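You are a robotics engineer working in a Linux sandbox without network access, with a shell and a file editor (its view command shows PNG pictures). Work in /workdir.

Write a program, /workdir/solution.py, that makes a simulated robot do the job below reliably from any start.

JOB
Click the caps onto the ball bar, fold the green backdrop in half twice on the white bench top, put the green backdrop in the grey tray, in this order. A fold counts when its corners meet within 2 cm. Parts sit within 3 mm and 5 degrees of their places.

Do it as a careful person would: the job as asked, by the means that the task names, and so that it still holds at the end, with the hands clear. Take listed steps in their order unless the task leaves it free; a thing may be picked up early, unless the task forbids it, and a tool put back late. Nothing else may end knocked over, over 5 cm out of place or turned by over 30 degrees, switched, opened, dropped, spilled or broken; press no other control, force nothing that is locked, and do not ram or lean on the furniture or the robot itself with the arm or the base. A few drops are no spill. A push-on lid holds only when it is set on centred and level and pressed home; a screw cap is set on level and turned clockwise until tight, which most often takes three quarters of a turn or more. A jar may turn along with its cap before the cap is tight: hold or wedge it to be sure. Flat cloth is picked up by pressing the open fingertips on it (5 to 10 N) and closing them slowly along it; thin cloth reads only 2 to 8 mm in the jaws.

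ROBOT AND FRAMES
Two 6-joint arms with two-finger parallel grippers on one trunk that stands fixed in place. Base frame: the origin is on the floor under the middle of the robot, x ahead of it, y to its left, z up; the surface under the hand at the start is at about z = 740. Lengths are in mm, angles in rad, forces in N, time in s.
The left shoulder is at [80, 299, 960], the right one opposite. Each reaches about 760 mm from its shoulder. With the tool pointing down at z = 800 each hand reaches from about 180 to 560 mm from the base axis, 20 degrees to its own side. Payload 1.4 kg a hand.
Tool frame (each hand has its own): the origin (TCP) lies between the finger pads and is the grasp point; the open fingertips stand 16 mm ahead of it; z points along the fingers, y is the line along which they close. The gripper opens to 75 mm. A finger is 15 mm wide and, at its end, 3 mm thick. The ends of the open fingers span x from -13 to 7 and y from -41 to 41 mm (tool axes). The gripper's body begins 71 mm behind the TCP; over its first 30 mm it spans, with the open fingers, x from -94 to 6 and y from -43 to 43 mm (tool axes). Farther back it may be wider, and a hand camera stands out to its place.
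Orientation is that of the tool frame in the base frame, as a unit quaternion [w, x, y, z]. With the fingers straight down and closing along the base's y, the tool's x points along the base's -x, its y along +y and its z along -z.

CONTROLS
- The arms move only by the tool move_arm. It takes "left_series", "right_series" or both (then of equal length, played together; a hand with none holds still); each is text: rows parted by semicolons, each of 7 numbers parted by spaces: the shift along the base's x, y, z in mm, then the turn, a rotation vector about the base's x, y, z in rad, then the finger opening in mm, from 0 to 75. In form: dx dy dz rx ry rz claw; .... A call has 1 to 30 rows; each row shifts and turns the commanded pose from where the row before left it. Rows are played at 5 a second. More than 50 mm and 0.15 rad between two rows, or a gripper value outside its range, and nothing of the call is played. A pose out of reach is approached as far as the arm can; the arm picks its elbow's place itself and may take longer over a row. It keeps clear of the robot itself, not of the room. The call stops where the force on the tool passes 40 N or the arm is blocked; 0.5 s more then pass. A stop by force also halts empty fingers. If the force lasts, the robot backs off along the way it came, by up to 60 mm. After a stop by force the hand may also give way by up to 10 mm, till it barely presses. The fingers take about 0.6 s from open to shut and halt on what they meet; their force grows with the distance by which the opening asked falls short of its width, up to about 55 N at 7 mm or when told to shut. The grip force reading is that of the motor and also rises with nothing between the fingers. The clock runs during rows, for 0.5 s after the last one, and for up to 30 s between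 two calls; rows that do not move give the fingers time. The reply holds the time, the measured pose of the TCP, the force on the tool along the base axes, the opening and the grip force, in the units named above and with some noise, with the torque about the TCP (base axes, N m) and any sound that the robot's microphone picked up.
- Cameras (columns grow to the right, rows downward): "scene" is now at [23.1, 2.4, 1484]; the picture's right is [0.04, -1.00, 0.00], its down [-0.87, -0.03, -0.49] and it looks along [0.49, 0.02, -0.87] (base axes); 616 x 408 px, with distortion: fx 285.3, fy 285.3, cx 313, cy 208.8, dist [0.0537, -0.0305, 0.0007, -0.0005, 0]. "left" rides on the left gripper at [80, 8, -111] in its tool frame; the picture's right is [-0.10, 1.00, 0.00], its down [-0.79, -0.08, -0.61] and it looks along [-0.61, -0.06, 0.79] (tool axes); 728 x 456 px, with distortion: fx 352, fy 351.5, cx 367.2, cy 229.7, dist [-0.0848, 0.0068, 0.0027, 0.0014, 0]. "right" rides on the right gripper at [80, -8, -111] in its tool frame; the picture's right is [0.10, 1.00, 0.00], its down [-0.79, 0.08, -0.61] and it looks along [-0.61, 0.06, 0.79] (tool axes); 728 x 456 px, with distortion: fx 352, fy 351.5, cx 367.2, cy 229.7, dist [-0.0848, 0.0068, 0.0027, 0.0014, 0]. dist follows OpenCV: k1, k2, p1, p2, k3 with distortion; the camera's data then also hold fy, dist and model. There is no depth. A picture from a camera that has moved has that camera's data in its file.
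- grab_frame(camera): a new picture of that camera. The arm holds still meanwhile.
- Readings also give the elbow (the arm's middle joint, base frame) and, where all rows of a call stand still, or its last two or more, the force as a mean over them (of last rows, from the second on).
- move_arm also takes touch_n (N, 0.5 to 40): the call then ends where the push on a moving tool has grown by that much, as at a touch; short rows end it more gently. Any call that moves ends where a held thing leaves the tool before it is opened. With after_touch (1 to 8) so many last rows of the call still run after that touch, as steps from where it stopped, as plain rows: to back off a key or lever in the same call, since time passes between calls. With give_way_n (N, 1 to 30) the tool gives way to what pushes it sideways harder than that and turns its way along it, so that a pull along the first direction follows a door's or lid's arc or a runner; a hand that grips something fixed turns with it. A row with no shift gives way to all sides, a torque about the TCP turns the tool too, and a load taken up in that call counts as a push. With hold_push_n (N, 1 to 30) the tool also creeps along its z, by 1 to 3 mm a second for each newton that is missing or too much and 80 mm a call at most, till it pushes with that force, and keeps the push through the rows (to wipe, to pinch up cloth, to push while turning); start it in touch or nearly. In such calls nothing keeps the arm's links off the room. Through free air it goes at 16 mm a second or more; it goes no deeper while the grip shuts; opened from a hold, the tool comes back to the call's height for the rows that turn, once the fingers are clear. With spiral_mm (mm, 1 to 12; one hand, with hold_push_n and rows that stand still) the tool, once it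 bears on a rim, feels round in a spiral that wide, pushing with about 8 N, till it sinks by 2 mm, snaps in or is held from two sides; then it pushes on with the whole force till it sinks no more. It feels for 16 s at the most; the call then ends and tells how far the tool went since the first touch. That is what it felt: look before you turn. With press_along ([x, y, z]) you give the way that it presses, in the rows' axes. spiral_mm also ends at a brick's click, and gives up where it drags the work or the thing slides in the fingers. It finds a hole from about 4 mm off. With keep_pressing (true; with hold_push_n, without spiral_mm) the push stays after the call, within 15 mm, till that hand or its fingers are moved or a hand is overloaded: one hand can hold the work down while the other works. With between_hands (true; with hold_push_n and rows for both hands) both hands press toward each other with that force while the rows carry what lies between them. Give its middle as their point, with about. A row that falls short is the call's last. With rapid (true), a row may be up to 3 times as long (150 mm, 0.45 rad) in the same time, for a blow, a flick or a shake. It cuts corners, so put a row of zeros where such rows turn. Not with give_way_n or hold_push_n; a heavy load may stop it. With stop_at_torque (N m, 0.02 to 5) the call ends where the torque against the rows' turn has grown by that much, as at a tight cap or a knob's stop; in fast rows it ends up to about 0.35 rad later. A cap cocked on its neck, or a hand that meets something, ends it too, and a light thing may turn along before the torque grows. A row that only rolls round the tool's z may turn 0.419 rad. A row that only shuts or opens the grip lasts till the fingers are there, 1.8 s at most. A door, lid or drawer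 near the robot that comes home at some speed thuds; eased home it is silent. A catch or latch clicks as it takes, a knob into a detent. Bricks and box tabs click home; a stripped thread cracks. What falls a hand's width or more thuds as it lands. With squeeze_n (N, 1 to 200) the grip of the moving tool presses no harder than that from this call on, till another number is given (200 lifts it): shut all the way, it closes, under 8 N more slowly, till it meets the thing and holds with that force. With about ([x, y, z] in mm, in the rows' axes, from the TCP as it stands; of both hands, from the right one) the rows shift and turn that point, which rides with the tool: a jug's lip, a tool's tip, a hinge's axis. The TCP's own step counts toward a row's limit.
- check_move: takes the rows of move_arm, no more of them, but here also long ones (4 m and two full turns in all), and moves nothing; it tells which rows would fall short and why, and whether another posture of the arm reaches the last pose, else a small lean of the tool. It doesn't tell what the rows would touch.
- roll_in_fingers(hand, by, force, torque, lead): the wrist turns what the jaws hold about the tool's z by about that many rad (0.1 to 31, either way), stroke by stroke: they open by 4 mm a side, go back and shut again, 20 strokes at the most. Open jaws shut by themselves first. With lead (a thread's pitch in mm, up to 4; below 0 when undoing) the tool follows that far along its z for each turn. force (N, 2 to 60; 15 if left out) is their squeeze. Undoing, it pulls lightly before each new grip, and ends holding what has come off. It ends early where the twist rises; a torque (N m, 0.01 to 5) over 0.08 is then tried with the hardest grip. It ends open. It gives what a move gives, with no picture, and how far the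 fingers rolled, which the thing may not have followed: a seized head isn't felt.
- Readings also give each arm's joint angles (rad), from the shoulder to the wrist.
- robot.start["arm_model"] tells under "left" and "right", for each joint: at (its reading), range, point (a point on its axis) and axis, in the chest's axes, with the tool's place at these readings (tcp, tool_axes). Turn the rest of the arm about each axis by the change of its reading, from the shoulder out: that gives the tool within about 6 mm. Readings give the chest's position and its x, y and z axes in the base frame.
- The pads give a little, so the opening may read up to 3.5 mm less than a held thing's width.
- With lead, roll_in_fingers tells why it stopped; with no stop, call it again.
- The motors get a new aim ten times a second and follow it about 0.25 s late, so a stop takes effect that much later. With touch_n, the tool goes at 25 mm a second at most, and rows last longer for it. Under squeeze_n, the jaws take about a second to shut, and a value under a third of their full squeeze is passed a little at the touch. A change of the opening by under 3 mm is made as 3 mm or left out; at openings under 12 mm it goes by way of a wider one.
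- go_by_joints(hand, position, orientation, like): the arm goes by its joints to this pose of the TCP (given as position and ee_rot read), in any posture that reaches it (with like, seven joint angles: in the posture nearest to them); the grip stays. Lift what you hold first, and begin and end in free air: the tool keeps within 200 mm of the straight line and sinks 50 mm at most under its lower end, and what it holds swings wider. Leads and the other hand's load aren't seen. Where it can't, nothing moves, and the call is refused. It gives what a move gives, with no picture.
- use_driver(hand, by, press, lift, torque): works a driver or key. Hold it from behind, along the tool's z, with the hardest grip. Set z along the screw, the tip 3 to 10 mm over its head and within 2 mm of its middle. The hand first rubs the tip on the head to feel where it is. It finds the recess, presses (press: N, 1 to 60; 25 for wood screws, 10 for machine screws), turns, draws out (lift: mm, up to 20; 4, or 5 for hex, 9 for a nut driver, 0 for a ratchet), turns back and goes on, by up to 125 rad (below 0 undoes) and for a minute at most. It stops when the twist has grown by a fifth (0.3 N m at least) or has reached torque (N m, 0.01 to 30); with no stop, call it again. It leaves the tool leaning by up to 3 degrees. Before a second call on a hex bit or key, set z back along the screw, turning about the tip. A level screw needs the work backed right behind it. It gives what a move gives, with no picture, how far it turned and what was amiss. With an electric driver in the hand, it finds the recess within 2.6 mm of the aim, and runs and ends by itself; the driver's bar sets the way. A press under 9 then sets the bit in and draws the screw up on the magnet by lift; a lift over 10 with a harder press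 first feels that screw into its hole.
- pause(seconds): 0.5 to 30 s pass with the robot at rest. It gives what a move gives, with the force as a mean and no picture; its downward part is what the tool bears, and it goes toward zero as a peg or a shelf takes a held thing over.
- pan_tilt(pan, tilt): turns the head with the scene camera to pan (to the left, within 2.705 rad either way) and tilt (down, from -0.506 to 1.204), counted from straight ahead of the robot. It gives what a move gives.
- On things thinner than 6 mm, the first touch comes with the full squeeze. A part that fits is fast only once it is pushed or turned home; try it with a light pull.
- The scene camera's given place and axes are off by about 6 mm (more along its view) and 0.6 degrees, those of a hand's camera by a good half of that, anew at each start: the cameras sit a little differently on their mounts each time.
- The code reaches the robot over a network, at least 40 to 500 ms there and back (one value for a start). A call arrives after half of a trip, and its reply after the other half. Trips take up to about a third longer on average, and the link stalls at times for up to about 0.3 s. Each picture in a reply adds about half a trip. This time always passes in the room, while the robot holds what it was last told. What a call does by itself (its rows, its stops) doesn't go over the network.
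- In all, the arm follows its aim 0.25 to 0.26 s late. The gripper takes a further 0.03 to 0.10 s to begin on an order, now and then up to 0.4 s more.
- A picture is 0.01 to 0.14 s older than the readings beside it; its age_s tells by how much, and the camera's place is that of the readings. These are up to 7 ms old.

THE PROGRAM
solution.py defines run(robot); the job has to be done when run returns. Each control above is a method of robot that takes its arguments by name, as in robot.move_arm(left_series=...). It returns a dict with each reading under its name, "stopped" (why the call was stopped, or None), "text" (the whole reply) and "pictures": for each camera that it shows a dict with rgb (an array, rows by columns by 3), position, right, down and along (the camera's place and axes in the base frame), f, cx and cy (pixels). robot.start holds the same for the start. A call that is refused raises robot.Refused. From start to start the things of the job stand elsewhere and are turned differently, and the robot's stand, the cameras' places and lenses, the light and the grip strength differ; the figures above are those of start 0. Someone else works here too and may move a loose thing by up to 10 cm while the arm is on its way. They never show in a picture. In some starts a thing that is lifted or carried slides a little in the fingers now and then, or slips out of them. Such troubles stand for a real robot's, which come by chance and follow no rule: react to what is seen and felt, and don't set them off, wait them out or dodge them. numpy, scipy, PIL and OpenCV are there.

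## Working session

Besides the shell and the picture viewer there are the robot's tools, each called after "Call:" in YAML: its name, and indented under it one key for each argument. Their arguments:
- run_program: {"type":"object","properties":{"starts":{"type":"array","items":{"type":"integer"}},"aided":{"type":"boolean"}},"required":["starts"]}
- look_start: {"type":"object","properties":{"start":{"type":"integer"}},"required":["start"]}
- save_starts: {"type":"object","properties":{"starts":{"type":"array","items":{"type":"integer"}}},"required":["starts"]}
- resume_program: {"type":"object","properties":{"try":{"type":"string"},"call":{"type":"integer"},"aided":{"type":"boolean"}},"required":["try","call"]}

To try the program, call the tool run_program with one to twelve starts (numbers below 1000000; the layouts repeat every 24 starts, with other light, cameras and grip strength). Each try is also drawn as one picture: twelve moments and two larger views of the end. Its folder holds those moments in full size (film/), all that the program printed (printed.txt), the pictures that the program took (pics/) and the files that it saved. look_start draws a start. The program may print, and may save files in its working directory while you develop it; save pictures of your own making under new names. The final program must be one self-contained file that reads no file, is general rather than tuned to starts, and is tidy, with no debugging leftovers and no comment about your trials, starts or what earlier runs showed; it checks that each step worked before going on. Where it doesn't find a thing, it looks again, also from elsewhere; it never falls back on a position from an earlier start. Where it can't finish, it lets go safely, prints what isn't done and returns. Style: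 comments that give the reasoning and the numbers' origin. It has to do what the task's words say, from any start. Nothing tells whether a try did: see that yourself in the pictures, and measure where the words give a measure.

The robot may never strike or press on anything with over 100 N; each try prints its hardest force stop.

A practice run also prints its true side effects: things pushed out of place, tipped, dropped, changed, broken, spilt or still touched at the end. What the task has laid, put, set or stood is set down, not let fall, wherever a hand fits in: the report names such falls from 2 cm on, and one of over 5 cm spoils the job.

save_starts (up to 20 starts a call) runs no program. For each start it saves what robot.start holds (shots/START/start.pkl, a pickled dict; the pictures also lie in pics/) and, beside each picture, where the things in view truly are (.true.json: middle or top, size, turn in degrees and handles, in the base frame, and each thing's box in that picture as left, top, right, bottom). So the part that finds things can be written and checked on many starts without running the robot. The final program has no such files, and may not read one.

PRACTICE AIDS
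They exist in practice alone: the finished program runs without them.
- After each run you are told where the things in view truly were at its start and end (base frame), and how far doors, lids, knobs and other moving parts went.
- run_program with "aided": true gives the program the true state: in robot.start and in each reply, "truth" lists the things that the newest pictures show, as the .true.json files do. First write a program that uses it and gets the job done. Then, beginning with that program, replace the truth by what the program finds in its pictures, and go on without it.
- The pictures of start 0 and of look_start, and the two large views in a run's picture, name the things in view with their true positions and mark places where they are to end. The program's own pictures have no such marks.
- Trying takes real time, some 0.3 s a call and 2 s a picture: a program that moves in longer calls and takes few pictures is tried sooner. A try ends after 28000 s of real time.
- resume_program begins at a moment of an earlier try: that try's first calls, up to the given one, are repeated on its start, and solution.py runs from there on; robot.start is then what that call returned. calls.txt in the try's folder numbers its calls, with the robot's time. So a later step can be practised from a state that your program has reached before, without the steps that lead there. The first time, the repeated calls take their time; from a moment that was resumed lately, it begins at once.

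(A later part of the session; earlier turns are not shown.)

```bash
cd /workdir; cat src/b_vision.py
```

```text
# --------------------------------------------------------------------------------------
# Pictures
# --------------------------------------------------------------------------------------

# Straight pieces of the open left gripper's outline, clockwise as its camera sees them:
# start and end in tool axes, triangulated from pictures of the open and shut fingers.
# The right gripper is its mirror image.
FINGER_OUTLINE = np.array([
    [-38.6, -60.5, -60.6, 6.3, -60.2, -60.9], [7.2, -60.4, -51.3, 7.1, -44.5, -13.1],
    [7.2, -43.1, -8.6, 7.0, -39.4, 13.4], [6.7, -38.9, 15.4, 6.6, -37.0, 14.6],
    [-9.7, -38.4, 17.1, -54.5, -40.1, -38.1], [0.1, -19.1, -68.7, 0.1, 0.9, -68.7],
    [7.1, 7.9, -62.1, 6.2, 25.2, -61.6], [-38.8, 38.0, -29.1, -2.3, 35.8, 10.3],
    [6.8, 37.4, 14.6, 7.1, 38.8, 14.7], [7.1, 39.5, 12.6, 7.1, 43.4, -8.7],
    [7.2, 44.3, -12.9, 7.4, 58.3, -46.6], [6.9, 59.6, -51.2, 6.7, 59.8, -65.5],
    [3.6, 61.2, -67.4, -33.0, 61.1, -67.4]]).reshape(-1, 2, 3)
# A finger is a tapering plate. For some z: the x of its back edge and its thickness.
# Its front edge is at x = 7 throughout.
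FINGER_SECTIONS = [(16, -7, 3), (6, -17, 4.5), (-6, -28, 6), (-20, -41, 10), (-32, -53, 15),
                   (-42, -66, 19), (-52, -94, 24), (-70, -94, 24)]
BLUR_SHRINK = 0.5  # px by which glare from the white bench eats into a dark or red outline


def gripper_parts(opening):
    """Convex pieces, in tool axes, that cover what a hand camera sees of its own gripper."""
    parts = [grid((-60, 6), (-62, 62), (-68, -100))]
    for s in (1, -1):
        for pair in ((0, 2), (2, 5), (5, 7)):
            sections = [FINGER_SECTIONS[i] for i in pair]
            parts.append(np.vstack([grid((max(x, -66), 7.5), s * (opening / 2 + np.array([0, t])), [z])
                                    for z, x, t in sections]))
        parts.append(grid((-30, 7), s * (opening / 2 + np.array([-36, 25])), (-61, -76)))
    return parts


def grown(mask, pixels):
    disc = cv2.getStructuringElement(cv2.MORPH_ELLIPSE, (2 * pixels + 1,) * 2)
    return cv2.dilate(mask.astype(np.uint8), disc) > 0


class View:
    """One picture with its lens model and the best estimate of the camera's pose."""

    def __init__(self, camera, picture):
        self.camera = camera
        self.rgb = np.asarray(picture["rgb"])
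        self.focal = np.array([picture["f"], picture.get("fy", picture["f"])], float)
        self.centre = np.array([picture["cx"], picture["cy"]], float)
        self.dist = np.array(picture.get("dist", np.zeros(5)), float)
        u, _, v = np.linalg.svd(np.array([picture[k] for k in ("right", "down", "along")], float).T)
        self.read_pose = (np.array(picture["position"], float), u @ v)
        self.pose = self.read_pose
        self.hidden = np.zeros(self.rgb.shape[:2], bool)
        r, g, b = cv2.split(cv2.GaussianBlur(self.rgb.astype(np.float32) / 255, (0, 0), 0.8))
        # Each field is high inside the kind of thing it is named for.
        self.field = {"red": r - np.maximum(g, b), "green": g - np.maximum(r, b),
                      "dark": -np.maximum(r, np.maximum(g, b)), "white": np.minimum(r, np.minimum(g, b))}
        # Ratios do not change with the light; the 0.1 keeps grain in black things out.
        self.red = self.field["red"] > 0.3 * (r + 0.1)
        self.green = self.field["green"] > 0.14 * (g + 0.1)

    def flat(self, points, pose=None):
        """Undistorted image coordinates (x / z, y / z) of points in space."""
        position, axes = self.pose if pose is None else pose
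        local = (points - position) @ axes
        return local[..., :2] / np.maximum(local[..., 2:], 1.0)

    def distort(self, flat):
        k1, k2, p1, p2, k3 = self.dist
        x, y = np.moveaxis(flat, -1, 0)
        r = np.minimum(x * x + y * y, 2.0)  # the polynomial folds back outside the picture
        gain = 1 + r * (k1 + r * (k2 + r * k3))
        skew = np.minimum(1, 2.0 / (x * x + y * y + 1e-9))
        bent = np.stack([x * gain + skew * (2 * p1 * x * y + p2 * (3 * x * x + y * y)),
                         y * gain + skew * (2 * p2 * x * y + p1 * (x * x + 3 * y * y))], -1)
        return np.clip(bent * self.focal + self.centre, -5000, 5000)

    def pixels(self, points, pose=None):
        return self.distort(self.flat(points, pose))

    def on_plane(self, pixels, z):
        """Where the rays through these pixels meet the level z."""
        pixels = np.asarray(pixels, float)
        flat = (pixels - self.centre) / self.focal
        for _ in range(8):
            flat = flat + (pixels - self.distort(flat)) / self.focal
        ray = np.concatenate([flat, np.ones_like(flat[..., :1])], -1) @ self.pose[1].T
        return self.pose[0] + ray * (z - self.pose[0][2]) / np.minimum(ray[..., 2:], -0.02)

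    @staticmethod
    def sample(image, pixels, outside):
        """The image's values at the nearest pixels."""
        x, y = np.moveaxis(np.rint(pixels).astype(int), -1, 0)
        inside = (x >= 0) & (y >= 0) & (x < image.shape[1]) & (y < image.shape[0])
        return np.where(inside, image[y * inside, x * inside], outside)

    def sees(self, points):
        return ~self.sample(self.hidden, self.pixels(points), True)

    def cover(self, bodies, pose=None, grow=0):
        """The mask of the pixels that these convex bodies (clouds of points) cover."""
        mask = np.zeros(self.hidden.shape, np.uint8)
        for body in bodies:
            rim = self.outline(body, pose, gap=6, whole=True)[1]
            if len(rim):
                cv2.fillPoly(mask, [np.rint(rim).astype(np.int32)], 1)
        return grown(mask, grow)

    def outline(self, body, pose=None, gap=4, whole=False):
        """Points along a convex body's silhouette, with their pixels and outward normals."""
        pose = self.pose if pose is None else pose
        depth = (body - pose[0]) @ pose[1][:, 2]
        body, depth = body[depth > 10], depth[depth > 10]
        if len(body) < 3:
            return np.zeros((0, 3)), np.zeros((0, 2)), np.zeros((0, 2))
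        flat = self.flat(body, pose)
        hull = cv2.convexHull(flat.astype(np.float32), returnPoints=False)[:, 0]
        a, b = hull, np.roll(hull, -1)
        run = np.r_[0, np.cumsum(np.linalg.norm(flat[b] - flat[a], axis=1))]
        spots = np.linspace(0, run[-1], int(min(run[-1] * self.focal[0] / gap, 500)) + 8, endpoint=False)
        if whole:
            spots = np.union1d(spots, run[:-1])
        k = np.clip(np.searchsorted(run, spots, "right") - 1, 0, len(a) - 1)
        a, b, t = a[k], b[k], (spots - run[k]) / (run[k + 1] - run[k] + 1e-12)
        t = t * depth[a] / (t * depth[a] + (1 - t) * depth[b])
        points = body[a] + t[:, None] * (body[b] - body[a])
        here = self.flat(points, pose)
        pixels = self.distort(here)
        tangent = unit(self.distort(here + 1e-3 * unit(flat[b] - flat[a])) - pixels)
        return points, pixels, tangent[:, ::-1] * [1, -1]

    def find_edges(self, kind, pixels, normals, reach, hidden):
        """The steepest fall of a field along each normal: its pixel, and the fall over 2 px."""
        if not len(pixels):
            return pixels, np.zeros(0)
        steps = np.arange(-reach - 1.5, reach + 1.6, 0.5)
        spots = (pixels[:, None] + steps[:, None] * normals[:, None]).astype(np.float32)
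        profile = cv2.remap(self.field[kind], spots[..., 0], spots[..., 1], cv2.INTER_LINEAR,
                            borderMode=cv2.BORDER_REPLICATE)
        blind = self.sample(hidden, spots, True)
        fall = np.where(blind[:, :-4] | blind[:, 4:], 0, profile[:, :-4] - profile[:, 4:])
        k, rows = fall[:, 1:-1].argmax(1) + 1, np.arange(len(fall))
        before, peak, after = fall[rows, k - 1], fall[rows, k], fall[rows, k + 1]
        is_peak = (np.minimum(before, after) > 0) & (peak >= np.maximum(before, after))
        offset = steps[k + 2] + is_peak * 0.25 * (before - after) / np.minimum(before - 2 * peak + after, -1e-6)
        return pixels + offset[:, None] * normals, peak * is_peak


def robust_step(misfit, x, prior, step, scale, noise=1.5):
    """Gauss-Newton steps on pixel misfits with Cauchy weights, with a zero-mean prior on x.

    `prior` is an information matrix. Neighbouring edge points err together, hence a noise
    of 1.5 px although each is found to 0.3 px. Gives x, its information and the misfits.
    """
    for _ in range(3):
        r, jacobian = slopes(misfit, x, step)
        weighted = jacobian.T / (1 + (r / scale) ** 2) / noise ** 2
        information = weighted @ jacobian + prior
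        x = x - np.linalg.solve(information, weighted @ r + prior @ x)
    return x, information, misfit(x)


def nudged(pose, x):
    """A pose shifted by x[:3] and turned by x[3:6], both along its parent's axes."""
    return pose[0] + x[:3], turn(x[3:6]) @ pose[1]


POSE_STEP = np.array([0.1] * 3 + [3e-4] * 3)


def nominal_mount(hand):
    """A hand camera's pose in tool axes as the robot reports it."""
    s = SIDE[hand]
    along = unit([-0.6094, -0.0597 * s, 0.7906])
    right = unit(np.cross([-0.7869, -0.0771 * s, -0.6123], along))
    return np.array([80.5, 7.7 * s, -110.8]), np.c_[right, np.cross(along, right), along]


def fit_mount(view):
    """The camera's true pose in tool axes, from the outline of the fully open fingers."""
    s, nominal = SIDE[view.camera], nominal_mount(view.camera)
    ends = FINGER_OUTLINE * [1, s, 1]
    counts = np.clip(np.linalg.norm(ends[:, 1] - ends[:, 0], axis=1) / 4, 3, 14).astype(int)
    points = np.vstack([np.linspace(a, b, n) for (a, b), n in zip(ends, counts)])
    pixels = view.pixels(points, nominal)
    ahead = view.pixels(points + 0.01 * np.repeat(ends[:, 1] - ends[:, 0], counts, 0), nominal)
    normals = s * unit(ahead - pixels)[:, ::-1] * [1, -1]
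    # The mount is some mm off, up to 30 px on the fingers: search before fitting.
    shifts = grid(*[np.arange(-9, 9.1, 1.0)] * 3)
    trial = view.pixels(points - shifts[:, None], nominal)
    contrast = sum(w * view.sample(view.field["dark"], trial - w * 4 * normals, -0.5) for w in (1, -1))
    x = np.r_[shifts[np.clip(contrast, -0.25, 0.25).sum(1).argmax()], 0, 0, 0]
    prior = np.diag(1 / np.array([2.5] * 3 + [0.3 * DEG] * 3) ** 2)
    for reach in (6, 4, 2, 2):
        found, strength = view.find_edges("dark", view.pixels(points, nudged(nominal, x)), normals, reach,
                                          np.zeros_like(view.hidden))

        def misfit(y):
            return (((view.pixels(points, nudged(nominal, y)) - found) * normals).sum(1) + 0.65)[strength > 0.06]

        x, _, r = robust_step(misfit, x, prior, POSE_STEP, reach / 3, noise=0.7)
    return nudged(nominal, x), np.sum(np.abs(r) < 1) / len(points)


# --------------------------------------------------------------------------------------
# The ball bar and the caps, with sizes measured in calibrated pictures
# --------------------------------------------------------------------------------------

BAR_LENGTH, BAR_WIDTH, BAR_TOP = 260.0, 44.0, BENCH_Z + 17.5
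BALL_SPOTS, BALL_RADIUS, BALL_Z = (-105.0, -35.0, 35.0, 105.0), 15.0, BENCH_Z + 46.5
COLLAR_RADIUS, COLLAR_TOP = 16.0, BENCH_Z + 24.0  # the bright disc at the foot of each stem
CAP_RADIUS, CAP_LENGTH = 19.0, 50.0
SEATED_Z = BAR_TOP + CAP_LENGTH / 2


def bar_points(bar, local):
    """Points given along the bar, across it and by height, for a bar pose (x, y, heading)."""
    return np.asarray(local, float) @ turn_about(2, bar[2]).T + [bar[0], bar[1], 0]


def cap_body(centre, axis):
    """A cap's silhouette shape; both of its ends have a small bevel."""
    return np.vstack([cylinder(centre, axis, CAP_RADIUS, CAP_LENGTH - 2.5),
                      cylinder(centre, axis, CAP_RADIUS - 1.2, CAP_LENGTH - 0.5)])


def bar_bodies(bar, eye, capped):
    """(kind, points) for the convex parts of the bar that a camera at `eye` can see."""
    slab = np.vstack([grid((-a, a), (-b, b), (BENCH_Z, BAR_TOP))
                      for a, b in ((BAR_LENGTH / 2, BAR_WIDTH / 2 - 2), (BAR_LENGTH / 2 - 2, BAR_WIDTH / 2))])
    bodies = [("dark", bar_points(bar, slab))]
    for k, along in enumerate(BALL_SPOTS):
        ball, collar, seat = bar_points(bar, [[along, 0, z] for z in (BALL_Z, COLLAR_TOP - 3, SEATED_Z)])
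        if k in capped:
            bodies.append(("red", cap_body(seat, UP)))
            continue
        sight = ball - eye
        near = BALL_RADIUS ** 2 / (sight @ sight)
        bodies.append(("white", cylinder(ball - near * sight, unit(sight), BALL_RADIUS * np.sqrt(1 - near), 0)))
        bodies.append(("collar", cylinder(collar, UP, COLLAR_RADIUS, 6)))
    return bodies


def search_bar(view, poses):
    """How well each bar pose fits: dark between the balls, bright balls, bright bench around."""
    dark = [[x, y, BAR_TOP] for x in (-126, -70, 0, 70, 126) for y in (-15, 15)]
    dark += [[x, y, BAR_TOP - 4] for x in (-105, -35, 35, 105) for y in (-20, 20)]
    around = [[x, y, BENCH_Z + 8] for x in (-110, -70, 0, 70, 110) for y in (-38, 38)]
    around += [[x, y, BENCH_Z + 8] for x in (-146, 146) for y in (-12, 12)]
    c, s = np.cos(poses[:, 2:]), np.sin(poses[:, 2:])
    value = -view.field["dark"] / np.percentile(-view.field["dark"], 80)
    brightness = np.where(view.red, 1, np.clip((value - 0.35) / 0.35, 0, 1))
    brightness = np.where(view.hidden, 0.5, brightness)
    score = 0
    for local, sign in ((dark, -1), (around, 1), ([[x, 0, BALL_Z] for x in BALL_SPOTS], 1)):
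        x, y, z = np.array(local, float).T
        points = np.stack([poses[:, :1] + c * x - s * y, poses[:, 1:2] + s * x + c * y, 0 * c + z], -1)
        score = score + sign * (2 * view.sample(brightness, view.pixels(points), 0.5) - 1).mean(1) / 3
    return score


# --------------------------------------------------------------------------------------
# The cloth
# --------------------------------------------------------------------------------------

CLOTH_Z = BENCH_Z + 1.0


def raised(points, z=CLOTH_Z):
    points = np.asarray(points, float)[..., :2]
    return np.concatenate([points, np.full_like(points[..., :1], z)], -1)


def fit_line(points, scale):
    """A robust line through 2D points: a point on it, its direction and the share that fits."""
    middle, along = np.median(points, 0), unit(np.median(points[len(points) // 2:], 0) - np.median(points[:len(points) // 2], 0))
    for width in (3 * scale, scale, scale):
        weight = 1 / (1 + ((points - middle) @ [-along[1], along[0]] / width) ** 2)
        middle = weight @ points / weight.sum()
        along = np.linalg.svd((points - middle) * np.sqrt(weight)[:, None], full_matrices=False)[2][0]
    return middle, along, np.mean(np.abs((points - middle) @ [-along[1], along[0]]) < scale)


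def find_corner(view, corners, k, doubt, z=CLOTH_Z, span=70.0):
    """Where corner k of a flat green polygon shows, from its two edges; None if it does not."""
    corners = raised(corners, z)
    corner, ways = corners[k], [unit(corners[(k + d) % 4] - corners[k]) for d in (1, -1)]
    pixel_size = np.linalg.norm(corner - view.pose[0]) / view.focal[0]
    for reach in (np.clip(doubt / pixel_size, 3, 40), 3):
        lines = []
        for way, other in (ways, ways[::-1]):
            points = corner + np.linspace(max(6, 2.5 * pixel_size), span, 20)[:, None] * way
            pixels = view.pixels(points)
            normals = unit(view.pixels(points + way) - pixels)[:, ::-1] * [1, -1]
            normals *= -np.sign(((view.pixels(points + other) - pixels) * normals).sum(1))[:, None]
            found, strength = view.find_edges("green", pixels, normals, reach, view.hidden)
            good = (strength > 0.035) & view.sample(view.green, found - 3 * normals, False) \
                & (view.sample(view.field["white"], found + 3 * normals, 0) > 0.3)  # bench, not arm, beyond it
            if good.sum() < 9 or not good[:8].any():
                return None
            middle, along, share = fit_line(view.on_plane(found[good], z)[:, :2], 0.4 + 0.5 * pixel_size)
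            if (share < 0.7 and reach == 3) or abs(along @ way[:2]) < 0.95:
                return None
            lines.append((middle, along * np.sign(along @ way[:2])))
        (a, u), (b, v) = lines
        corner, ways = raised(a + u * np.linalg.solve(np.c_[u, -v], b - a)[0], z), [raised(u, 0), raised(v, 0)]
    return corner


# --------------------------------------------------------------------------------------
# Self-calibration
# --------------------------------------------------------------------------------------

class Calibration:
    """A Kalman filter over the errors of the readings and the places of fixed landmarks.

    A joint's true angle is its reading plus an offset (up to 4 degrees), a share of its
    travel, and play that depends on which way the motor pulls. Each picture of the bar, or
    of the cloth's corners, measures the camera's true pose and so corrects these.
    """

    ARM_SPREAD = np.r_[[2.5 * DEG] * 6, [0.6 * DEG] * 6, [0.08 * DEG] * 6, 1.0, 1.0, 2.0]
    USUAL_PLAY = np.array([-0.2, -0.09, -0.02, -0.1, -0.1, -0.07]) * DEG
    INDEX = {"left": np.arange(21), "right": np.arange(21, 42), "scene": np.arange(42, 48),
             "bar": np.arange(48, 51), "cloth": np.arange(51, 59)}
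    VIEW_SPREAD = np.array([0.5] * 3 + [0.15 * DEG] * 3)  # what the model leaves unexplained

    def __init__(self):
        spread = np.r_[self.ARM_SPREAD, self.ARM_SPREAD, [5.0] * 3, [0.6 * DEG] * 3, np.ones(11)]
        self.x = np.zeros(len(spread))
        self.cov = np.diag(spread ** 2)
        self.mount = {hand: nominal_mount(hand) for hand in SIDE}

    @property
    def bar(self):
        return self.x[self.INDEX["bar"]]

    @property
    def cloth(self):
        return self.x[self.INDEX["cloth"]].reshape(4, 2)

    def set_landmark(self, name, value, spread):
        i = self.INDEX[name]
        self.x[i] = np.ravel(value)
        self.cov[i, :] = self.cov[:, i] = 0
        self.cov[i, i] = np.square(spread)

    def joint_error(self, hand, q, pull, x=None):
        e = (self.x if x is None else x)[self.INDEX[hand]]
        return e[:6] + e[6:12] * (q - JOINT_MIDDLE) + (e[12:18] + self.USUAL_PLAY) * pull

    def tool_pose(self, hand, q, pull, x=None):
        position, axes = forward(hand, q + self.joint_error(hand, q, pull, x))
        return position + axes @ (self.x if x is None else x)[self.INDEX[hand][18:]], axes

    def motor_angles(self, hand, pose, pull=0.0):
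        """The readings at which the tool truly has this pose, and the reach left over."""
        q, spare = inverse(hand, pose[0] - pose[1] @ self.x[self.INDEX[hand][18:]], pose[1])
        return q - self.joint_error(hand, q - self.joint_error(hand, q, pull), pull), spare

    def camera_pose(self, view, x=None):
        if view.camera == "scene":
            e = (self.x if x is None else x)[self.INDEX["scene"]]
            position, axes = view.read_pose
            return position + axes @ e[:3], axes @ turn(e[3:])
        position, axes = self.tool_pose(view.camera, view.q, view.pull, x)
        offset, facing = self.mount[view.camera]
        return position + axes @ offset, axes @ facing

    def local_problem(self, view, landmark):
        """The view's unknowns are its camera's pose and one landmark: their slopes and spread."""
        pose = self.camera_pose(view)
        used = np.r_[self.INDEX[view.camera], self.INDEX[landmark]]

        def local(values):
            x = self.x.copy()
            x[used] = values
            position, axes = self.camera_pose(view, x)
            return np.r_[position, turn_between(pose[1], axes), x[self.INDEX[landmark]]]

        link = np.zeros((6 + len(self.INDEX[landmark]), len(self.x)))
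        link[:, used] = slopes(local, self.x[used], np.full(len(used), 1e-4))[1]
        spread = link @ self.cov @ link.T
        spread[:6, :6] += np.diag(self.VIEW_SPREAD ** 2)
        return pose, link, np.linalg.inv(spread)

    def absorb(self, link, prior, step, information):
        """Carries the solution of a view's local problem over to the whole state."""
        gain = self.cov @ link.T @ prior
        self.x = self.x + gain @ step
        self.cov = self.cov - gain @ (np.linalg.inv(prior) - np.linalg.inv(information)) @ gain.T
        self.cov = (self.cov + self.cov.T) / 2

    def see_bar(self, view, capped=(), unsure=()):
        """Fits the bar's outlines in a view and learns from them. True if they fitted.

        `capped` are the balls with a seated cap; what stands at those in `unsure` is ignored.
        """
        pose, link, prior = self.local_problem(view, "bar")
        bar = self.bar
        ignored = view.hidden | view.cover([cylinder(bar_points(bar, [BALL_SPOTS[k], 0, BALL_Z + 5]), UP, 27, 70)
                                            for k in unsure], pose)
        not_red = ignored | grown(view.red, 2)

        def edges(x, reach):
            camera, place = nudged(pose, x), bar + x[6:]
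            bodies = bar_bodies(place, camera[0], capped)
            covers = [view.cover([body], camera, 2) for _, body in bodies]
            ranges = [np.linalg.norm(body.mean(0) - camera[0]) for _, body in bodies]
            rows = []
            for i, (kind, body) in enumerate(bodies):
                if kind == "collar":
                    continue
                points, pixels, normals = view.outline(body, camera)
                keep = ~view.sample(ignored if kind == "red" else not_red, pixels, True)
                for j, (other, _) in enumerate(bodies):
                    if j not in (0, i) and (i == 0 or other == "collar" or ranges[j] < ranges[i]):
                        keep &= ~view.sample(covers[j], pixels, False)
                if kind == "white":  # a ball stands out only against the dark bar
                    keep &= view.sample(covers[0], pixels + 5 * normals, False)
                points, pixels, normals = points[keep], pixels[keep], normals[keep]
                found, strength = view.find_edges(kind, pixels, normals, reach, ignored if kind == "red" else not_red)
                local = (points - [place[0], place[1], 0]) @ turn_about(2, place[2])
                rows.append(np.c_[local, found, normals, strength, np.full(len(found), BLUR_SHRINK * (kind != "white")),
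                                  np.full(len(found), kind == "red")])
            return np.vstack(rows)

        # Start from the picture shift, within what is still uncertain, that meets most edges.
        rows = edges(np.zeros(9), 1)
        if len(rows) < 30:
            return False
        spread = np.linalg.inv(prior)
        middle = rows[:, :3].mean(0)
        _, move = slopes(lambda x: view.pixels(bar_points(bar + x[6:], middle), nudged(pose, x)), np.zeros(9),
                         np.r_[POSE_STEP, 0.1, 0.1, 3e-4])
        doubt = move @ spread @ move.T
        span = np.clip(3 * np.sqrt(np.diag(doubt)), 4, 70)
        shifts = grid(*[np.arange(-s, s + 1, 2.0) for s in span])
        spots = view.pixels(bar_points(bar, rows[:, :3]), pose) + shifts[:, None]
        sign = np.where(rows[:, 8] > 0, 1, -1)
        fall = 0
        for side in (1, -1):
            probe = spots - 3.5 * side * rows[:, 5:7]
            value = np.where(rows[:, 9] > 0, view.sample(view.field["red"], probe, np.nan),
                             sign * view.sample(view.field["dark"], probe, np.nan))
            fall = fall + side * np.where(view.sample(view.hidden, probe, True), np.nan, value)
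        best = shifts[np.clip(np.nan_to_num(fall), -0.3, 0.3).sum(1).argmax()]
        x = spread @ move.T @ np.linalg.solve(doubt + np.eye(2), best)

        for reach in (9, 6, 4, 2, 2):
            rows = edges(x, reach)
            expected, rows = len(rows), rows[rows[:, 7] > 0.08]
            if len(rows) < 25:
                return False

            def misfit(y):
                gap = view.pixels(bar_points(bar + y[6:], rows[:, :3]), nudged(pose, y)) - rows[:, 3:5]
                return (gap * rows[:, 5:7]).sum(1) - rows[:, 8]

            x, information, r = robust_step(misfit, x, prior, np.r_[POSE_STEP, 0.1, 0.1, 3e-4], reach / 3)
        view.bar_fit = (np.sum(np.abs(r) < 1.2) / expected, x @ prior @ x, expected)  #DEV
        if np.sum(np.abs(r) < 1.2) < 0.6 * expected or x @ prior @ x > 80:
            return False
        self.absorb(link, prior, x, information)
        view.pose = nudged(pose, x)
        return True

    def see_cloth(self, view):
        """Learns from the corners of the cloth while it lies open. Gives how many were used."""
        pose, link, prior = self.local_problem(view, "cloth")
        view.pose, corners, step = pose, self.cloth, np.r_[POSE_STEP, np.full(8, 0.1)]
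        spread, seen = np.linalg.inv(prior), {}

        def pixels(x):
            return view.pixels(raised(corners + x[6:].reshape(4, 2)), nudged(pose, x))

        move = slopes(lambda x: pixels(x).ravel(), np.zeros(14), step)[1].reshape(4, 2, -1)
        sizes = np.linalg.norm(raised(corners) - pose[0], axis=1) / view.focal[0]
        for k in range(4):
            doubt = 3 * np.sqrt(np.trace(move[k] @ spread @ move[k].T)) * sizes[k]
            found = find_corner(view, corners, k, doubt + 3)
            if found is not None:
                seen[k] = view.pixels(found)
        if not seen:
            return 0
        keys = list(seen)
        noise = np.hypot(0.5, 0.7 / sizes[keys])[:, None]  # px; the cloth's own corner is good to 0.7 mm

        def misfit(x):
            return ((pixels(x)[keys] - list(seen.values())) / noise).ravel()

        x, information, r = robust_step(misfit, np.zeros(14), prior, step, np.inf, noise=1.0)
        view.cloth_fit = (len(keys), x @ prior @ x + r @ r)  #DEV
        if x @ prior @ x + r @ r > 12 + 5 * len(keys):
            return 0
        self.absorb(link, prior, x, information)
        view.pose = nudged(pose, x)
        return len(keys)
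```

```bash
cd /workdir; cat src/c_motion.py; cat xdev.py
```

```text
# --------------------------------------------------------------------------------------
# Motion
# --------------------------------------------------------------------------------------

# A joint stops this far short of its command (measured in slow sweeps), so every
# command leads the wanted angle by that much in the direction of travel.
FRICTION_BAND = np.array([0.42, 1.2, 1.15, 1.15, 1.1, 0.72]) * DEG
STIFFNESS = np.array([80, 80, 80, 10, 10, 10]) * 1000.0  # N mm/rad, from pressing on the bench
ROW_SHIFT, ROW_TURN = 48.0, 0.145  # just inside move_arm's limits for a row
OPEN = 75.0


class Stopped(Exception):
    """A move was cut short by force, or fell short of its pose."""


class Arm:
    """One arm's readings, and what it was last told."""

    def __init__(self, hand, calibration, reply):
        self.hand, self.calibration = hand, calibration
        self.read(reply)
        self.goal = self.q  # the motor angles wanted
        self.lead = np.zeros(6)  # the command's lead over them
        self.told = forward(hand, self.q)  # move_arm's rows count from this pose
        self.adrift = False  # True while `told` is only a guess
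        self.opening = OPEN

    def read(self, reply):
        self.q = np.delete(np.array(reply[self.hand + "_joint angles"], float), 2)
        self.width = float(reply[self.hand + "_grip_width"])
        self.force = np.array(reply[self.hand + "_wrist_force"], float)

    @property
    def pull(self):
        """For each joint, from -1 to 1, which way its motor pulls."""
        return np.clip((self.goal + self.lead - self.q) / (0.65 * FRICTION_BAND), -1, 1)

    @property
    def pose(self):
        """Where the tool truly is."""
        return self.calibration.tool_pose(self.hand, self.q, self.pull)

    @property
    def target(self):
        """Where the tool is meant to be."""
        return self.calibration.tool_pose(self.hand, self.goal, np.clip(self.lead / FRICTION_BAND, -1, 1))

    def angles(self, pose):
        return self.calibration.motor_angles(self.hand, pose)[0]

    def give(self, force):
        """How far the commands must lead the joints for the tool to push with this force."""
        points, axes, (tip, _) = arm_chain(self.hand, self.goal)
        return np.cross(axes, tip - points) @ force / STIFFNESS

    def rows_to(self, command, opening):
        """The rows that take the commanded pose to these joint angles."""
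        pose = forward(self.hand, command)
        shift, spin = pose[0] - self.told[0], turn_between(self.told[1], pose[1])
        self.told, self.opening = pose, opening
        return np.r_[shift, spin, opening]

    def step_to(self, q, opening, extra=0.0):
        """The row for one step of a path; `extra` is added to the command, to push."""
        self.lead = np.clip(self.lead + 8 * (q - self.goal), -FRICTION_BAND, FRICTION_BAND)
        self.goal = q
        return self.rows_to(q + self.lead + extra, opening)


class Rig:
    """Moves the arms in true coordinates and takes calibrated pictures."""

    def __init__(self, robot):
        self.robot = robot
        self.calibration = Calibration()
        self.arms = {hand: Arm(hand, self.calibration, robot.start) for hand in SIDE}
        self.reply = robot.start

    def note(self, reply):
        self.reply = reply
        for arm in self.arms.values():
            arm.read(reply)
        return reply

    def play(self, rows, **options):
        """Plays {hand: rows} together, splitting rows that are too long for move_arm."""
        count = max(len(series) for series in rows.values())
        table = np.array([list(series) + [np.r_[np.zeros(6), series[-1][6]]] * (count - len(series))
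                          for series in rows.values()])
        size = np.maximum(np.linalg.norm(table[..., :3], axis=2) / ROW_SHIFT,
                          np.linalg.norm(table[..., 3:6], axis=2) / ROW_TURN)
        parts = np.maximum(np.ceil(size.max(0)), 1).astype(int)
        table[..., :6] /= parts[:, None]
        table = np.repeat(table, parts, axis=1)
        for first in range(0, table.shape[1], 30):
            series = {hand + "_series": "; ".join(" ".join(f"{v:.5f}" for v in row) for row in part[first:first + 30])
                      for hand, part in zip(rows, table)}
            self.note(self.robot.move_arm(**series, **options))
            if self.reply["stopped"] or "out of reach" in self.reply["text"]:
                # The robot has changed the commanded pose to about where the arm got to.
                for arm in (self.arms[hand] for hand in rows):
                    arm.lead = arm.lead * ("now the measured one" not in self.reply["text"])
                    arm.goal, arm.told, arm.adrift = arm.q, forward(arm.hand, arm.q + arm.lead), True
                raise Stopped(self.reply["stopped"] or "a pose was out of reach")

    def anchor(self, hand):
        """Makes the commanded pose known again; go_by_joints is the one absolute command."""
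        arm = self.arms[hand]
        if arm.adrift:
            position, axes = forward(hand, arm.q)
            try:
                reply = self.robot.go_by_joints(
                    hand=hand, position=position.tolist(), like=np.insert(arm.q, 2, 0).tolist(),
                    orientation=np.roll(Rotation.from_matrix(axes).as_quat(), 1).tolist())
            except self.robot.Refused:
                return
            arm.goal, arm.lead, arm.told, arm.adrift = arm.q, np.zeros(6), (position, axes), bool(reply["stopped"])
            self.note(reply)

    def follow(self, paths, opening=None, **options):
        """Follows {hand: motor angles for each row}."""
        self.play({hand: [self.arms[hand].step_to(q, self.arms[hand].opening if opening is None else opening)
                          for q in path] for hand, path in paths.items()}, **options)

    def line_path(self, hand, poses, step, start=None):
        """Motor angles along straight lines through these poses, `step` mm to a row."""
        arm, path = self.arms[hand], []
        here = arm.target if start is None else start
        for pose in poses:
            size = max(np.linalg.norm(pose[0] - here[0]), 300 * np.linalg.norm(turn_between(here[1], pose[1])))
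            count = int(size / step) + 1
            path += [arm.angles(blend(here, pose, (k + 1) / count)) for k in range(count)]
            here = pose
        return path

    def line(self, hand, *poses, step=25.0, opening=None, **options):
        path = self.line_path(hand, poses, step)
        self.follow({hand: path + path[-1:]}, opening, **options)

    def joint_path(self, start, end):
        count = int(np.max(np.abs(end - start) / [0.07, 0.08, 0.08, 0.1, 0.12, 0.12])) + 1
        return list(np.linspace(start, end, count + 1)[1:])

    def swing(self, goals, opening=None):
        """Moves in joint space to {hand: motor angles}."""
        for hand in goals:
            self.anchor(hand)
        self.follow({hand: self.joint_path(self.arms[hand].goal, q) + [q] for hand, q in goals.items()}, opening)

    def settle(self, hand, pose=None, within=0.8, tries=4):
        """Trims each joint's command until the tool is at the pose. Gives the miss in mm."""
        arm = self.arms[hand]
        pose = arm.target if pose is None else pose
        for attempt in range(tries + 1):
            now = arm.pose
            miss = max(np.linalg.norm(pose[0] - now[0]), 80 * np.linalg.norm(turn_between(now[1], pose[1])))
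            if miss < within or attempt == tries:
                return miss
            goal = self.calibration.motor_angles(hand, pose, arm.pull)[0]
            error, held = goal - arm.q, arm.goal + arm.lead - arm.q
            # A joint that has to go on is pulled that much harder; one that has to
            # go back must first cross its friction band.
            onward = error * held > 0.6 * FRICTION_BAND * np.abs(error)
            lead = np.where(onward, held, 0.9 * FRICTION_BAND * np.sign(error))
            lead = np.where(np.abs(error) < 0.06 * DEG, held - error, lead)
            arm.goal, arm.lead = goal, np.clip(lead, -1.8 * FRICTION_BAND, 1.8 * FRICTION_BAND)
            self.play({hand: [arm.rows_to(arm.goal + arm.lead, arm.opening), np.r_[np.zeros(6), arm.opening]]})

    def grip(self, openings, rows=3, **options):
        for hand, opening in openings.items():
            self.arms[hand].opening = opening
        self.play({hand: [np.r_[np.zeros(6), opening]] * rows for hand, opening in openings.items()}, **options)

    def as_view(self, camera, picture):
        view = View(camera, picture)
        if camera in SIDE:
            arm = self.arms[camera]
            offset, facing = nominal_mount(camera)
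            axes = view.read_pose[1] @ facing.T  # the camera's data have more digits than the readings
            view.q, view.pull = inverse(camera, view.read_pose[0] - axes @ offset, axes)[0], arm.pull
            view.hidden = view.cover(gripper_parts(arm.width), self.calibration.mount[camera], 4)
        view.pose = self.calibration.camera_pose(view)
        return view

    def look(self, camera):
        reply = self.robot.grab_frame(camera=camera)
        view = self.as_view(camera, reply["pictures"][camera])
        view.truth = reply.get("truth")  #DEV
        return view
#DEV helpers appended to experiments
import pickle,sys,time
np.set_printoptions(precision=2,suppress=True,linewidth=190)
_f=None
def P(*a):
    global _f
    if _f is None:_f=open('log.txt','w')
    print(*a,file=_f,flush=True)
def T(rig,name): return [t for t in rig.reply.get('truth',[]) if t['name']==name]
def view_pose(cal,hand,target,axes,dist,off=20):
    """tool pose with target at distance dist on the ray `off` degrees from tool z"""
    m=cal.mount[hand][0];ray=np.array([-np.sin(off*DEG),-0.05*SIDE[hand],np.cos(off*DEG)])
    return np.asarray(target,float)-axes@(m+dist*ray),axes
def quick_cal(rig,hands=('left','right')):
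    cal=rig.calibration
    for h in SIDE: cal.mount[h]=fit_mount(View(h,rig.robot.start['pictures'][h]))[0]
    bar=np.array(T(rig,'ball bar')[0]['centre']);cal.set_landmark('bar',[bar[0],bar[1],0],[.5,.5,.003])
    park=PARK
    for h in hands:
        o='left' if h=='right' else 'right'
        rig.swing({o:rig.arms[o].angles(park[o])})
        az=heading(bar-arm_root(h))
        L=[(0,10,0,330),(50,0,20,300),(-50,0,-20,300),(0,22,0,290),(30,20,-15,260),(-30,20,15,260),(60,15,25,270),(-60,15,-25,270),(0,0,0,250)] if h=='left' else [(0,35,0,420),(-30,30,20,400),(20,40,-10,380),(-50,20,35,400),(0,50,0,360)]
        for y,l,s,d in L:
            pose=view_pose(cal,h,bar,tool_axes(az+y*DEG,l*DEG,s*DEG),d)
            q,sp=cal.motor_angles(h,pose)
            if sp<10 or pose[0][2]<850 or (q<JOINT_LOW+.1).any() or (q>JOINT_HIGH-.1).any():P('skip',h,y,l,s,sp,pose[0]);continue
            rig.swing({h:q});v=rig.look(h);ok=cal.see_bar(v);P(h,ok,np.array(getattr(v,'bar_fit',0)),cal.x[cal.INDEX[h][:6]]/DEG)
    rig.swing({h:rig.arms[h].angles(park[h]) for h in SIDE})
def dump(rig,name='state.pkl',**more):
    pickle.dump((rig.calibration.__dict__,{h:{k:v for k,v in a.__dict__.items() if k!='calibration'} for h,a in rig.arms.items()},more),open(name,'wb'))
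def restore(robot,path):
    rig=Rig(robot);d=pickle.load(open(path,'rb'));rig.calibration.__dict__.update(d[0])
    for h in SIDE:rig.arms[h].__dict__.update(d[1][h])
    rig.note(robot.start);rig.more=d[2] if len(d)>2 else {};return rig
def cloth(rig):
    c=T(rig,'green backdrop');return np.array(c[0]['own_corners']) if c else None
def st(rig,tag,hands=SIDE):
    c=T(rig,'green backdrop')
    P(tag,'t',rig.reply['time'],*[f"{h[0]} {rig.arms[h].pose[0].round(1)} e{(rig.arms[h].pose[0]-rig.arms[h].target[0]).round(1)} F{rig.arms[h].force} w{rig.arms[h].width}" for h in hands],c and (np.array(c[0].get('own_corners')).astype(int).tolist(),c[0].get('top_z'),c[0].get('lies_open')))
def tip_pose(p,R):
    "pose whose lowest fingertip corner is at height p.z, tip centre over p"
    low=min((R@[x,0,16])[2] for x in(-7,7));c=R@[0,0,16];return np.array([p[0]-c[0],p[1]-c[1],p[2]-low]),R
def lines(rig,ways,step=15,opening=None,hold=1):
    hs=list(ways);here={h:rig.arms[h].target for h in hs};paths={h:[] for h in hs}
    for k in range(len(ways[hs[0]])):
        n=int(max(max(np.linalg.norm(ways[h][k][0]-here[h][0]),300*np.linalg.norm(turn_between(here[h][1],ways[h][k][1]))) for h in hs)/step)+1
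        for h in hs:
            paths[h]+=[rig.arms[h].angles(blend(here[h],ways[h][k],(i+1)/n)) for i in range(n)];here[h]=ways[h][k]
    rig.follow({h:p+p[-1:]*hold for h,p in paths.items()},opening)
def pinch(rig,poses,w,F=9):
    rig.swing({h:rig.arms[h].angles(shifted(p,60*UP)) for h,p in poses.items()},opening=w)
    lines(rig,{h:[shifted(p,12*UP)] for h,p in poses.items()})
    lines(rig,{h:[shifted(p,5*UP)] for h,p in poses.items()},step=4)
    for h in poses:rig.settle(h,shifted(poses[h],5*UP),within=1.2)
    lines(rig,{h:[p] for h,p in poses.items()},step=3)
    rows={}
    for h in poses:
        a=rig.arms[h];e=a.give(-F*UP)
        rows[h]=[a.step_to(a.goal,w,e*t) for t in(.5,1,1)]
    rig.play(rows);st(rig,'press',poses)
    rig.play({h:[np.r_[np.zeros(6),x] for x in list(np.arange(w-4,11,-4))+[0,0,0]] for h in poses})
    for h in poses:rig.arms[h].opening=0
    st(rig,'shut',poses)
PARK={'left':(np.array([330,440,1000.]),tool_axes(25*DEG,15*DEG)),'right':(np.array([330,-440,1000.]),tool_axes(-25*DEG,15*DEG))}
def park(rig):rig.swing({h:rig.arms[h].angles(PARK[h]) for h in SIDE})
def pics(rig,*c):
    for x in c:rig.look(x)
_note=Rig.note
KNOWN=('time','left_','right_','chest','head pan','truth')
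def note(self,reply):
    _note(self,reply)
    extra=[l[:260] for l in reply['text'].splitlines() if not l.startswith(KNOWN) and 'joints allow' not in l]
    if extra:P('  REPLY',reply['time'],extra)
    for h,a in self.arms.items():
        d=(inverse(h,*a.told)[0]-a.q)/DEG
        if getattr(self,'watch',0) and np.abs(d).max()>2.5:P('  OFF',reply['time'],h,d)
    return reply
Rig.note=note
def cloth_cal(rig):
    cal=rig.calibration;C=cloth(rig);cal.set_landmark('cloth',C[:,:2]+[1,-1],3.0);mid=C.mean(0)
    v=rig.look('scene');P('scene',cal.see_bar(v),cal.see_cloth(v),getattr(v,'cloth_fit',0))
    for h in SIDE:
        s=SIDE[h];n=C[0 if s>0 else 1];f=C[3 if s>0 else 2]
        for tgt,y,l,sd,d in[(mid,0,10,0,330),(mid,-90*s,20,0,330),((n+f)/2,-90*s,0,0,300),(n,-90*s,0,0,220),(n,-20*s,0,0,220),(f,0,30,0,220),(mid,-45*s,25,0,300)]:
            pose=view_pose(cal,h,tgt,turn_about(1,-(l if abs(y)==90 else 0)*DEG)@tool_axes(y*DEG,(0 if abs(y)==90 else l)*DEG,sd*DEG),d,off=15)
            q,sp=cal.motor_angles(h,pose)
            if sp<10 or pose[0][2]<820 or (q<JOINT_LOW+.1).any() or (q>JOINT_HIGH-.1).any() or (pose[0]+pose[1]@[87,0,-120])[0]<195:P('skip',h,y,l,sp,pose[0]);continue
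            rig.swing({h:q});v=rig.look(h);pre=v.pose;k=cal.see_cloth(v);ok=cal.see_bar(v)
            P(h,y,l,k,np.array(getattr(v,'cloth_fit',0)),ok,np.array(getattr(v,'bar_fit',0)),'moved',v.pose[0]-pre[0],turn_between(pre[1],v.pose[1])/DEG,cal.x[cal.INDEX[h][:6]]/DEG)
        rig.swing({h:rig.arms[h].angles(PARK[h])})
    P(cal.cloth-C[:,:2],cal.bar)
def press_pose(p,R,w):
    low=min((R@[x,y,16])[2] for x in(-7,7) for y in(-w/2,w/2));c=R@[0,0,16];return np.array([p[0]-c[0],p[1]-c[1],p[2]-low]),R
def pinch1(rig,poses,w,F=7,rate=4,first=True):
    if first:rig.swing({h:rig.arms[h].angles(shifted(p,50*UP)) for h,p in poses.items()},opening=w)
    lines(rig,{h:[shifted(p,14*UP)] for h,p in poses.items()},opening=w)
    lines(rig,{h:[shifted(p,7*UP)] for h,p in poses.items()},step=4)
    for h in poses:rig.settle(h,shifted(poses[h],7*UP),within=1.0)
    lines(rig,{h:[shifted(p,-2*UP)] for h,p in poses.items()},step=3)
    rows={};out={}
    for h in poses:
        a=rig.arms[h];e=a.give(-F*UP)
        rows[h]=[a.step_to(a.goal,w,e*t) for t in(.5,1,1)]
    rig.play(rows)
    for h in poses:a=rig.arms[h];out[h]=[a.pose[0]-poses[h][0],turn_between(poses[h][1],a.pose[1])/DEG,a.force[2]]
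    ws=list(np.arange(w-rate,11,-rate))
    try:rig.play({h:[np.r_[0,0,.05*(-1)**i,0,0,0,x] for i,x in enumerate(ws+ws[-1:]*(len(ws)%2))] for h in poses})
    except Stopped as e:P('STOP',e)
    pics(rig,*poses)
    try:rig.grip({h:0 for h in poses},rows=1)
    except Stopped as e:P('STOP2',e)
    for h in poses:a=rig.arms[h];a.opening=0;out[h]+=[a.pose[0]-poses[h][0],a.width]
    return out

def pinch2(rig,poses,w,F=6,first=True):
    if first:rig.swing({h:rig.arms[h].angles(shifted(p,50*UP)) for h,p in poses.items()},opening=w)
    lines(rig,{h:[shifted(p,16*UP),shifted(p,12*UP),shifted(p,9*UP)] for h,p in poses.items()},opening=w)
    for h in poses:rig.settle(h,shifted(poses[h],9*UP),within=1.8,tries=2)
    rows={}
    for h in poses:
        a=rig.arms[h];rows[h]=[a.step_to(a.angles(shifted(poses[h],z*UP)),w) for z in(6,3,0)];e=a.give(-F*UP)
        rows[h]+=[a.step_to(a.goal,w,e*t) for t in(.5,1,1)]
    rig.play(rows);st(rig,'press',poses)
    for h in poses:
        a=rig.arms[h];dz=a.pose[0][2]-poses[h][0][2];a.goal=a.angles(shifted(poses[h],dz*UP));e=a.give(-F*UP)
        ws=list(np.arange(w-4,0,-4))+[0,0,0]
        rows[h]=[a.rows_to(a.goal+a.lead+e*(1+.01*(-1)**i),x) for i,x in enumerate(ws)]
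    try:rig.play(rows)
    except Stopped as e:P('STOP',e);rig.grip({h:0 for h in poses},rows=1)
    st(rig,'shut',poses)
def edge_pinch(rig,h,edge,d,R,bite=22,gap=9,F=8,tilt=2,sweep=1,first=True,pic=False,rate=3.5):
    a=rig.arms[h];w=bite+gap;R=turn(tilt*DEG*np.cross(d,UP))@R
    pose=press_pose(raised(edge+(bite-w/2)*d,740),R,w)
    if first:rig.swing({h:a.angles(shifted(pose,50*UP))},opening=w)
    lines(rig,{h:[shifted(pose,16*UP),shifted(pose,12*UP),shifted(pose,9*UP)]},opening=w)
    rig.settle(h,shifted(pose,9*UP),within=1.2,tries=3)
    rows=[a.step_to(a.angles(shifted(pose,z*UP)),w) for z in(6,3,0)];e=a.give(-F*UP)
    rig.play({h:rows+[a.step_to(a.goal,w,e*t) for t in(.5,1,1)]})
    out=[a.pose[0]-pose[0],turn_between(pose[1],a.pose[1])@np.cross(d,UP)/DEG,a.force[2]]
    if pic:rig.look(h)
    pose=shifted(pose,(a.pose[0][2]-pose[0][2])*UP)
    ws=list(np.arange(w-rate,11,-rate))
    rows=[a.step_to(a.angles(shifted(pose,(sweep+.01)*d*(w-x+2*rate)/2)),x,e) for x in ws]
    try:rig.play({h:rows})
    except Stopped as x:out+=['S']
    if pic:rig.look(h)
    try:rig.grip({h:0},rows=1)
    except Stopped as x:out+=['S2']
    out+=[(a.pose[0]-pose[0])@d,'w',a.width]
    return out,shifted(pose,d*sweep*w/2)
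def unpinch(rig,poses,outs,w,F=4,rate=4,sweep=1):
    rows={}
    for h,p in poses.items():
        a=rig.arms[h];rows[h]=[a.step_to(a.angles(p),0)];e=a.give(-F*UP);rows[h]+=[a.step_to(a.goal,0,e)]*1
    rig.play(rows);st(rig,'touch',poses)
    for h,p in poses.items():
        a=rig.arms[h];e=a.give(-F*UP)
        rows[h]=[a.step_to(a.angles(shifted(p,(sweep+.01)*outs[h]*min(x+rate,w)/2)),x,e) for x in list(np.arange(8,w,rate))+[w]]
    rig.play(rows)
def top_pinch(rig,poses,w,F=11,first=True,rate=4,end=None):
    if first:rig.swing({h:rig.arms[h].angles(shifted(p,50*UP)) for h,p in poses.items()},opening=w)
    lines(rig,{h:[shifted(p,16*UP),shifted(p,12*UP),shifted(p,9*UP)] for h,p in poses.items()},opening=w)
    for h in poses:rig.settle(h,shifted(poses[h],9*UP),within=1.2,tries=3)
    rows={}
    for h in poses:
        a=rig.arms[h];rows[h]=[a.step_to(a.angles(shifted(poses[h],z*UP)),w) for z in(6,3,0)];e=a.give(-F*UP)
        rows[h]+=[a.step_to(a.goal,w,e*t) for t in(.5,1,1)]
    rig.play(rows);st(rig,'press',poses)
    cmd={h:inverse(h,*rig.arms[h].told)[0] for h in poses}
    for x in list(np.linspace(w,15,int(round((w-15)/8))+1)[1:])+[0]:
        try:rig.play({h:[np.r_[np.zeros(6),x]] for h in poses})
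        except Stopped:rig.play({h:[rig.arms[h].rows_to(cmd[h],x)] for h in poses})
    for h in poses:rig.arms[h].opening=0
    st(rig,'shut',poses);P([rig.reply[h+'_finger_force'] for h in poses])
def variant(L):
    import os
    n=int(open('/workdir/cnt').read()) if os.path.exists('/workdir/cnt') else 0
    open('/workdir/cnt','w').write(str(n+1));P('VARIANT',n,L[n%len(L)]);return L[n%len(L)]
def tipat(p,R):
    low=min((R@[x,y,16])[2] for x in(-7,7) for y in(-4,4));c=R@[0,0,16];return np.array([p[0]-c[0],p[1]-c[1],p[2]-low]),R
def RR(lean,side,yaw=0):return turn_about(2,yaw)@turn_about(0,side*DEG)@turn_about(1,-lean*DEG)@np.diag([-1.,1,-1])
def tip(a):return a.pose[0]+16*a.pose[1][:,2]
def edge_pinches(rig,spec,bite=20,gap=8,F=8,thick=1.7,first=True,pic=False,lead=0,rate=4):
    "spec {hand:(edge point, inward dir, R)}; inner finger stays put"
    w=bite+gap;poses={}
    for h,(edge,d,R) in spec.items():
        poses[h]=press_pose(raised(edge+(bite-w/2)*d,740),turn((thick/w+1*DEG)*np.cross(d,UP))@R,w)
    if first:rig.swing({h:rig.arms[h].angles(shifted(p,50*UP)) for h,p in poses.items()},opening=w)
    lines(rig,{h:[shifted(p,18*UP),shifted(p,14*UP),shifted(p,11*UP)] for h,p in poses.items()},opening=w)
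    for h in poses:rig.settle(h,shifted(poses[h],11*UP),within=1.2,tries=3)
    rows={}
    for h in poses:
        a=rig.arms[h];rows[h]=[a.step_to(a.angles(shifted(poses[h],z*UP)),w) for z in(7,3,0)];e=a.give(-F*UP)
        rows[h]+=[a.step_to(a.goal,w,e*t) for t in(.5,1,1)]
    rig.play(rows)
    if pic:pics(rig,*poses)
    for h in poses:
        a=rig.arms[h];d=spec[h][1];P('press',h,a.pose[0]-poses[h][0],'tilt',turn_between(poses[h][1],a.pose[1])@np.cross(d,UP)/DEG,a.force[2])
        poses[h]=shifted(poses[h],(a.pose[0][2]-poses[h][0][2])*UP)
    p0={h:rig.arms[h].pose[0] for h in poses}
    ws=list(np.arange(w-rate,11,-rate))+[0,0]
    for attempt in range(3):
        rows={}
        for h in poses:
            a=rig.arms[h];d=spec[h][1];e=a.give(-F*UP+lead*d)
            rows[h]=[a.step_to(a.angles(shifted(poses[h],d*(w-max(x-rate,4))/2)),x,e) for x in ws]
        try:rig.play(rows);break
        except Stopped:ws=[0,0]
    for h in poses:a=rig.arms[h];P('shut',h,'inner moved',(a.pose[0]-p0[h])@spec[h][1]-(w-a.width)/2,'w',a.width,rig.reply[h+'_finger_force'])
    if pic:pics(rig,*poses)
    return {h:shifted(poses[h],spec[h][1]*(w-4)/2) for h in poses}
def RY(yaw,out=0,fwd=0):return turn_about(1,-fwd*DEG)@tool_axes(yaw*DEG,out*DEG)
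```

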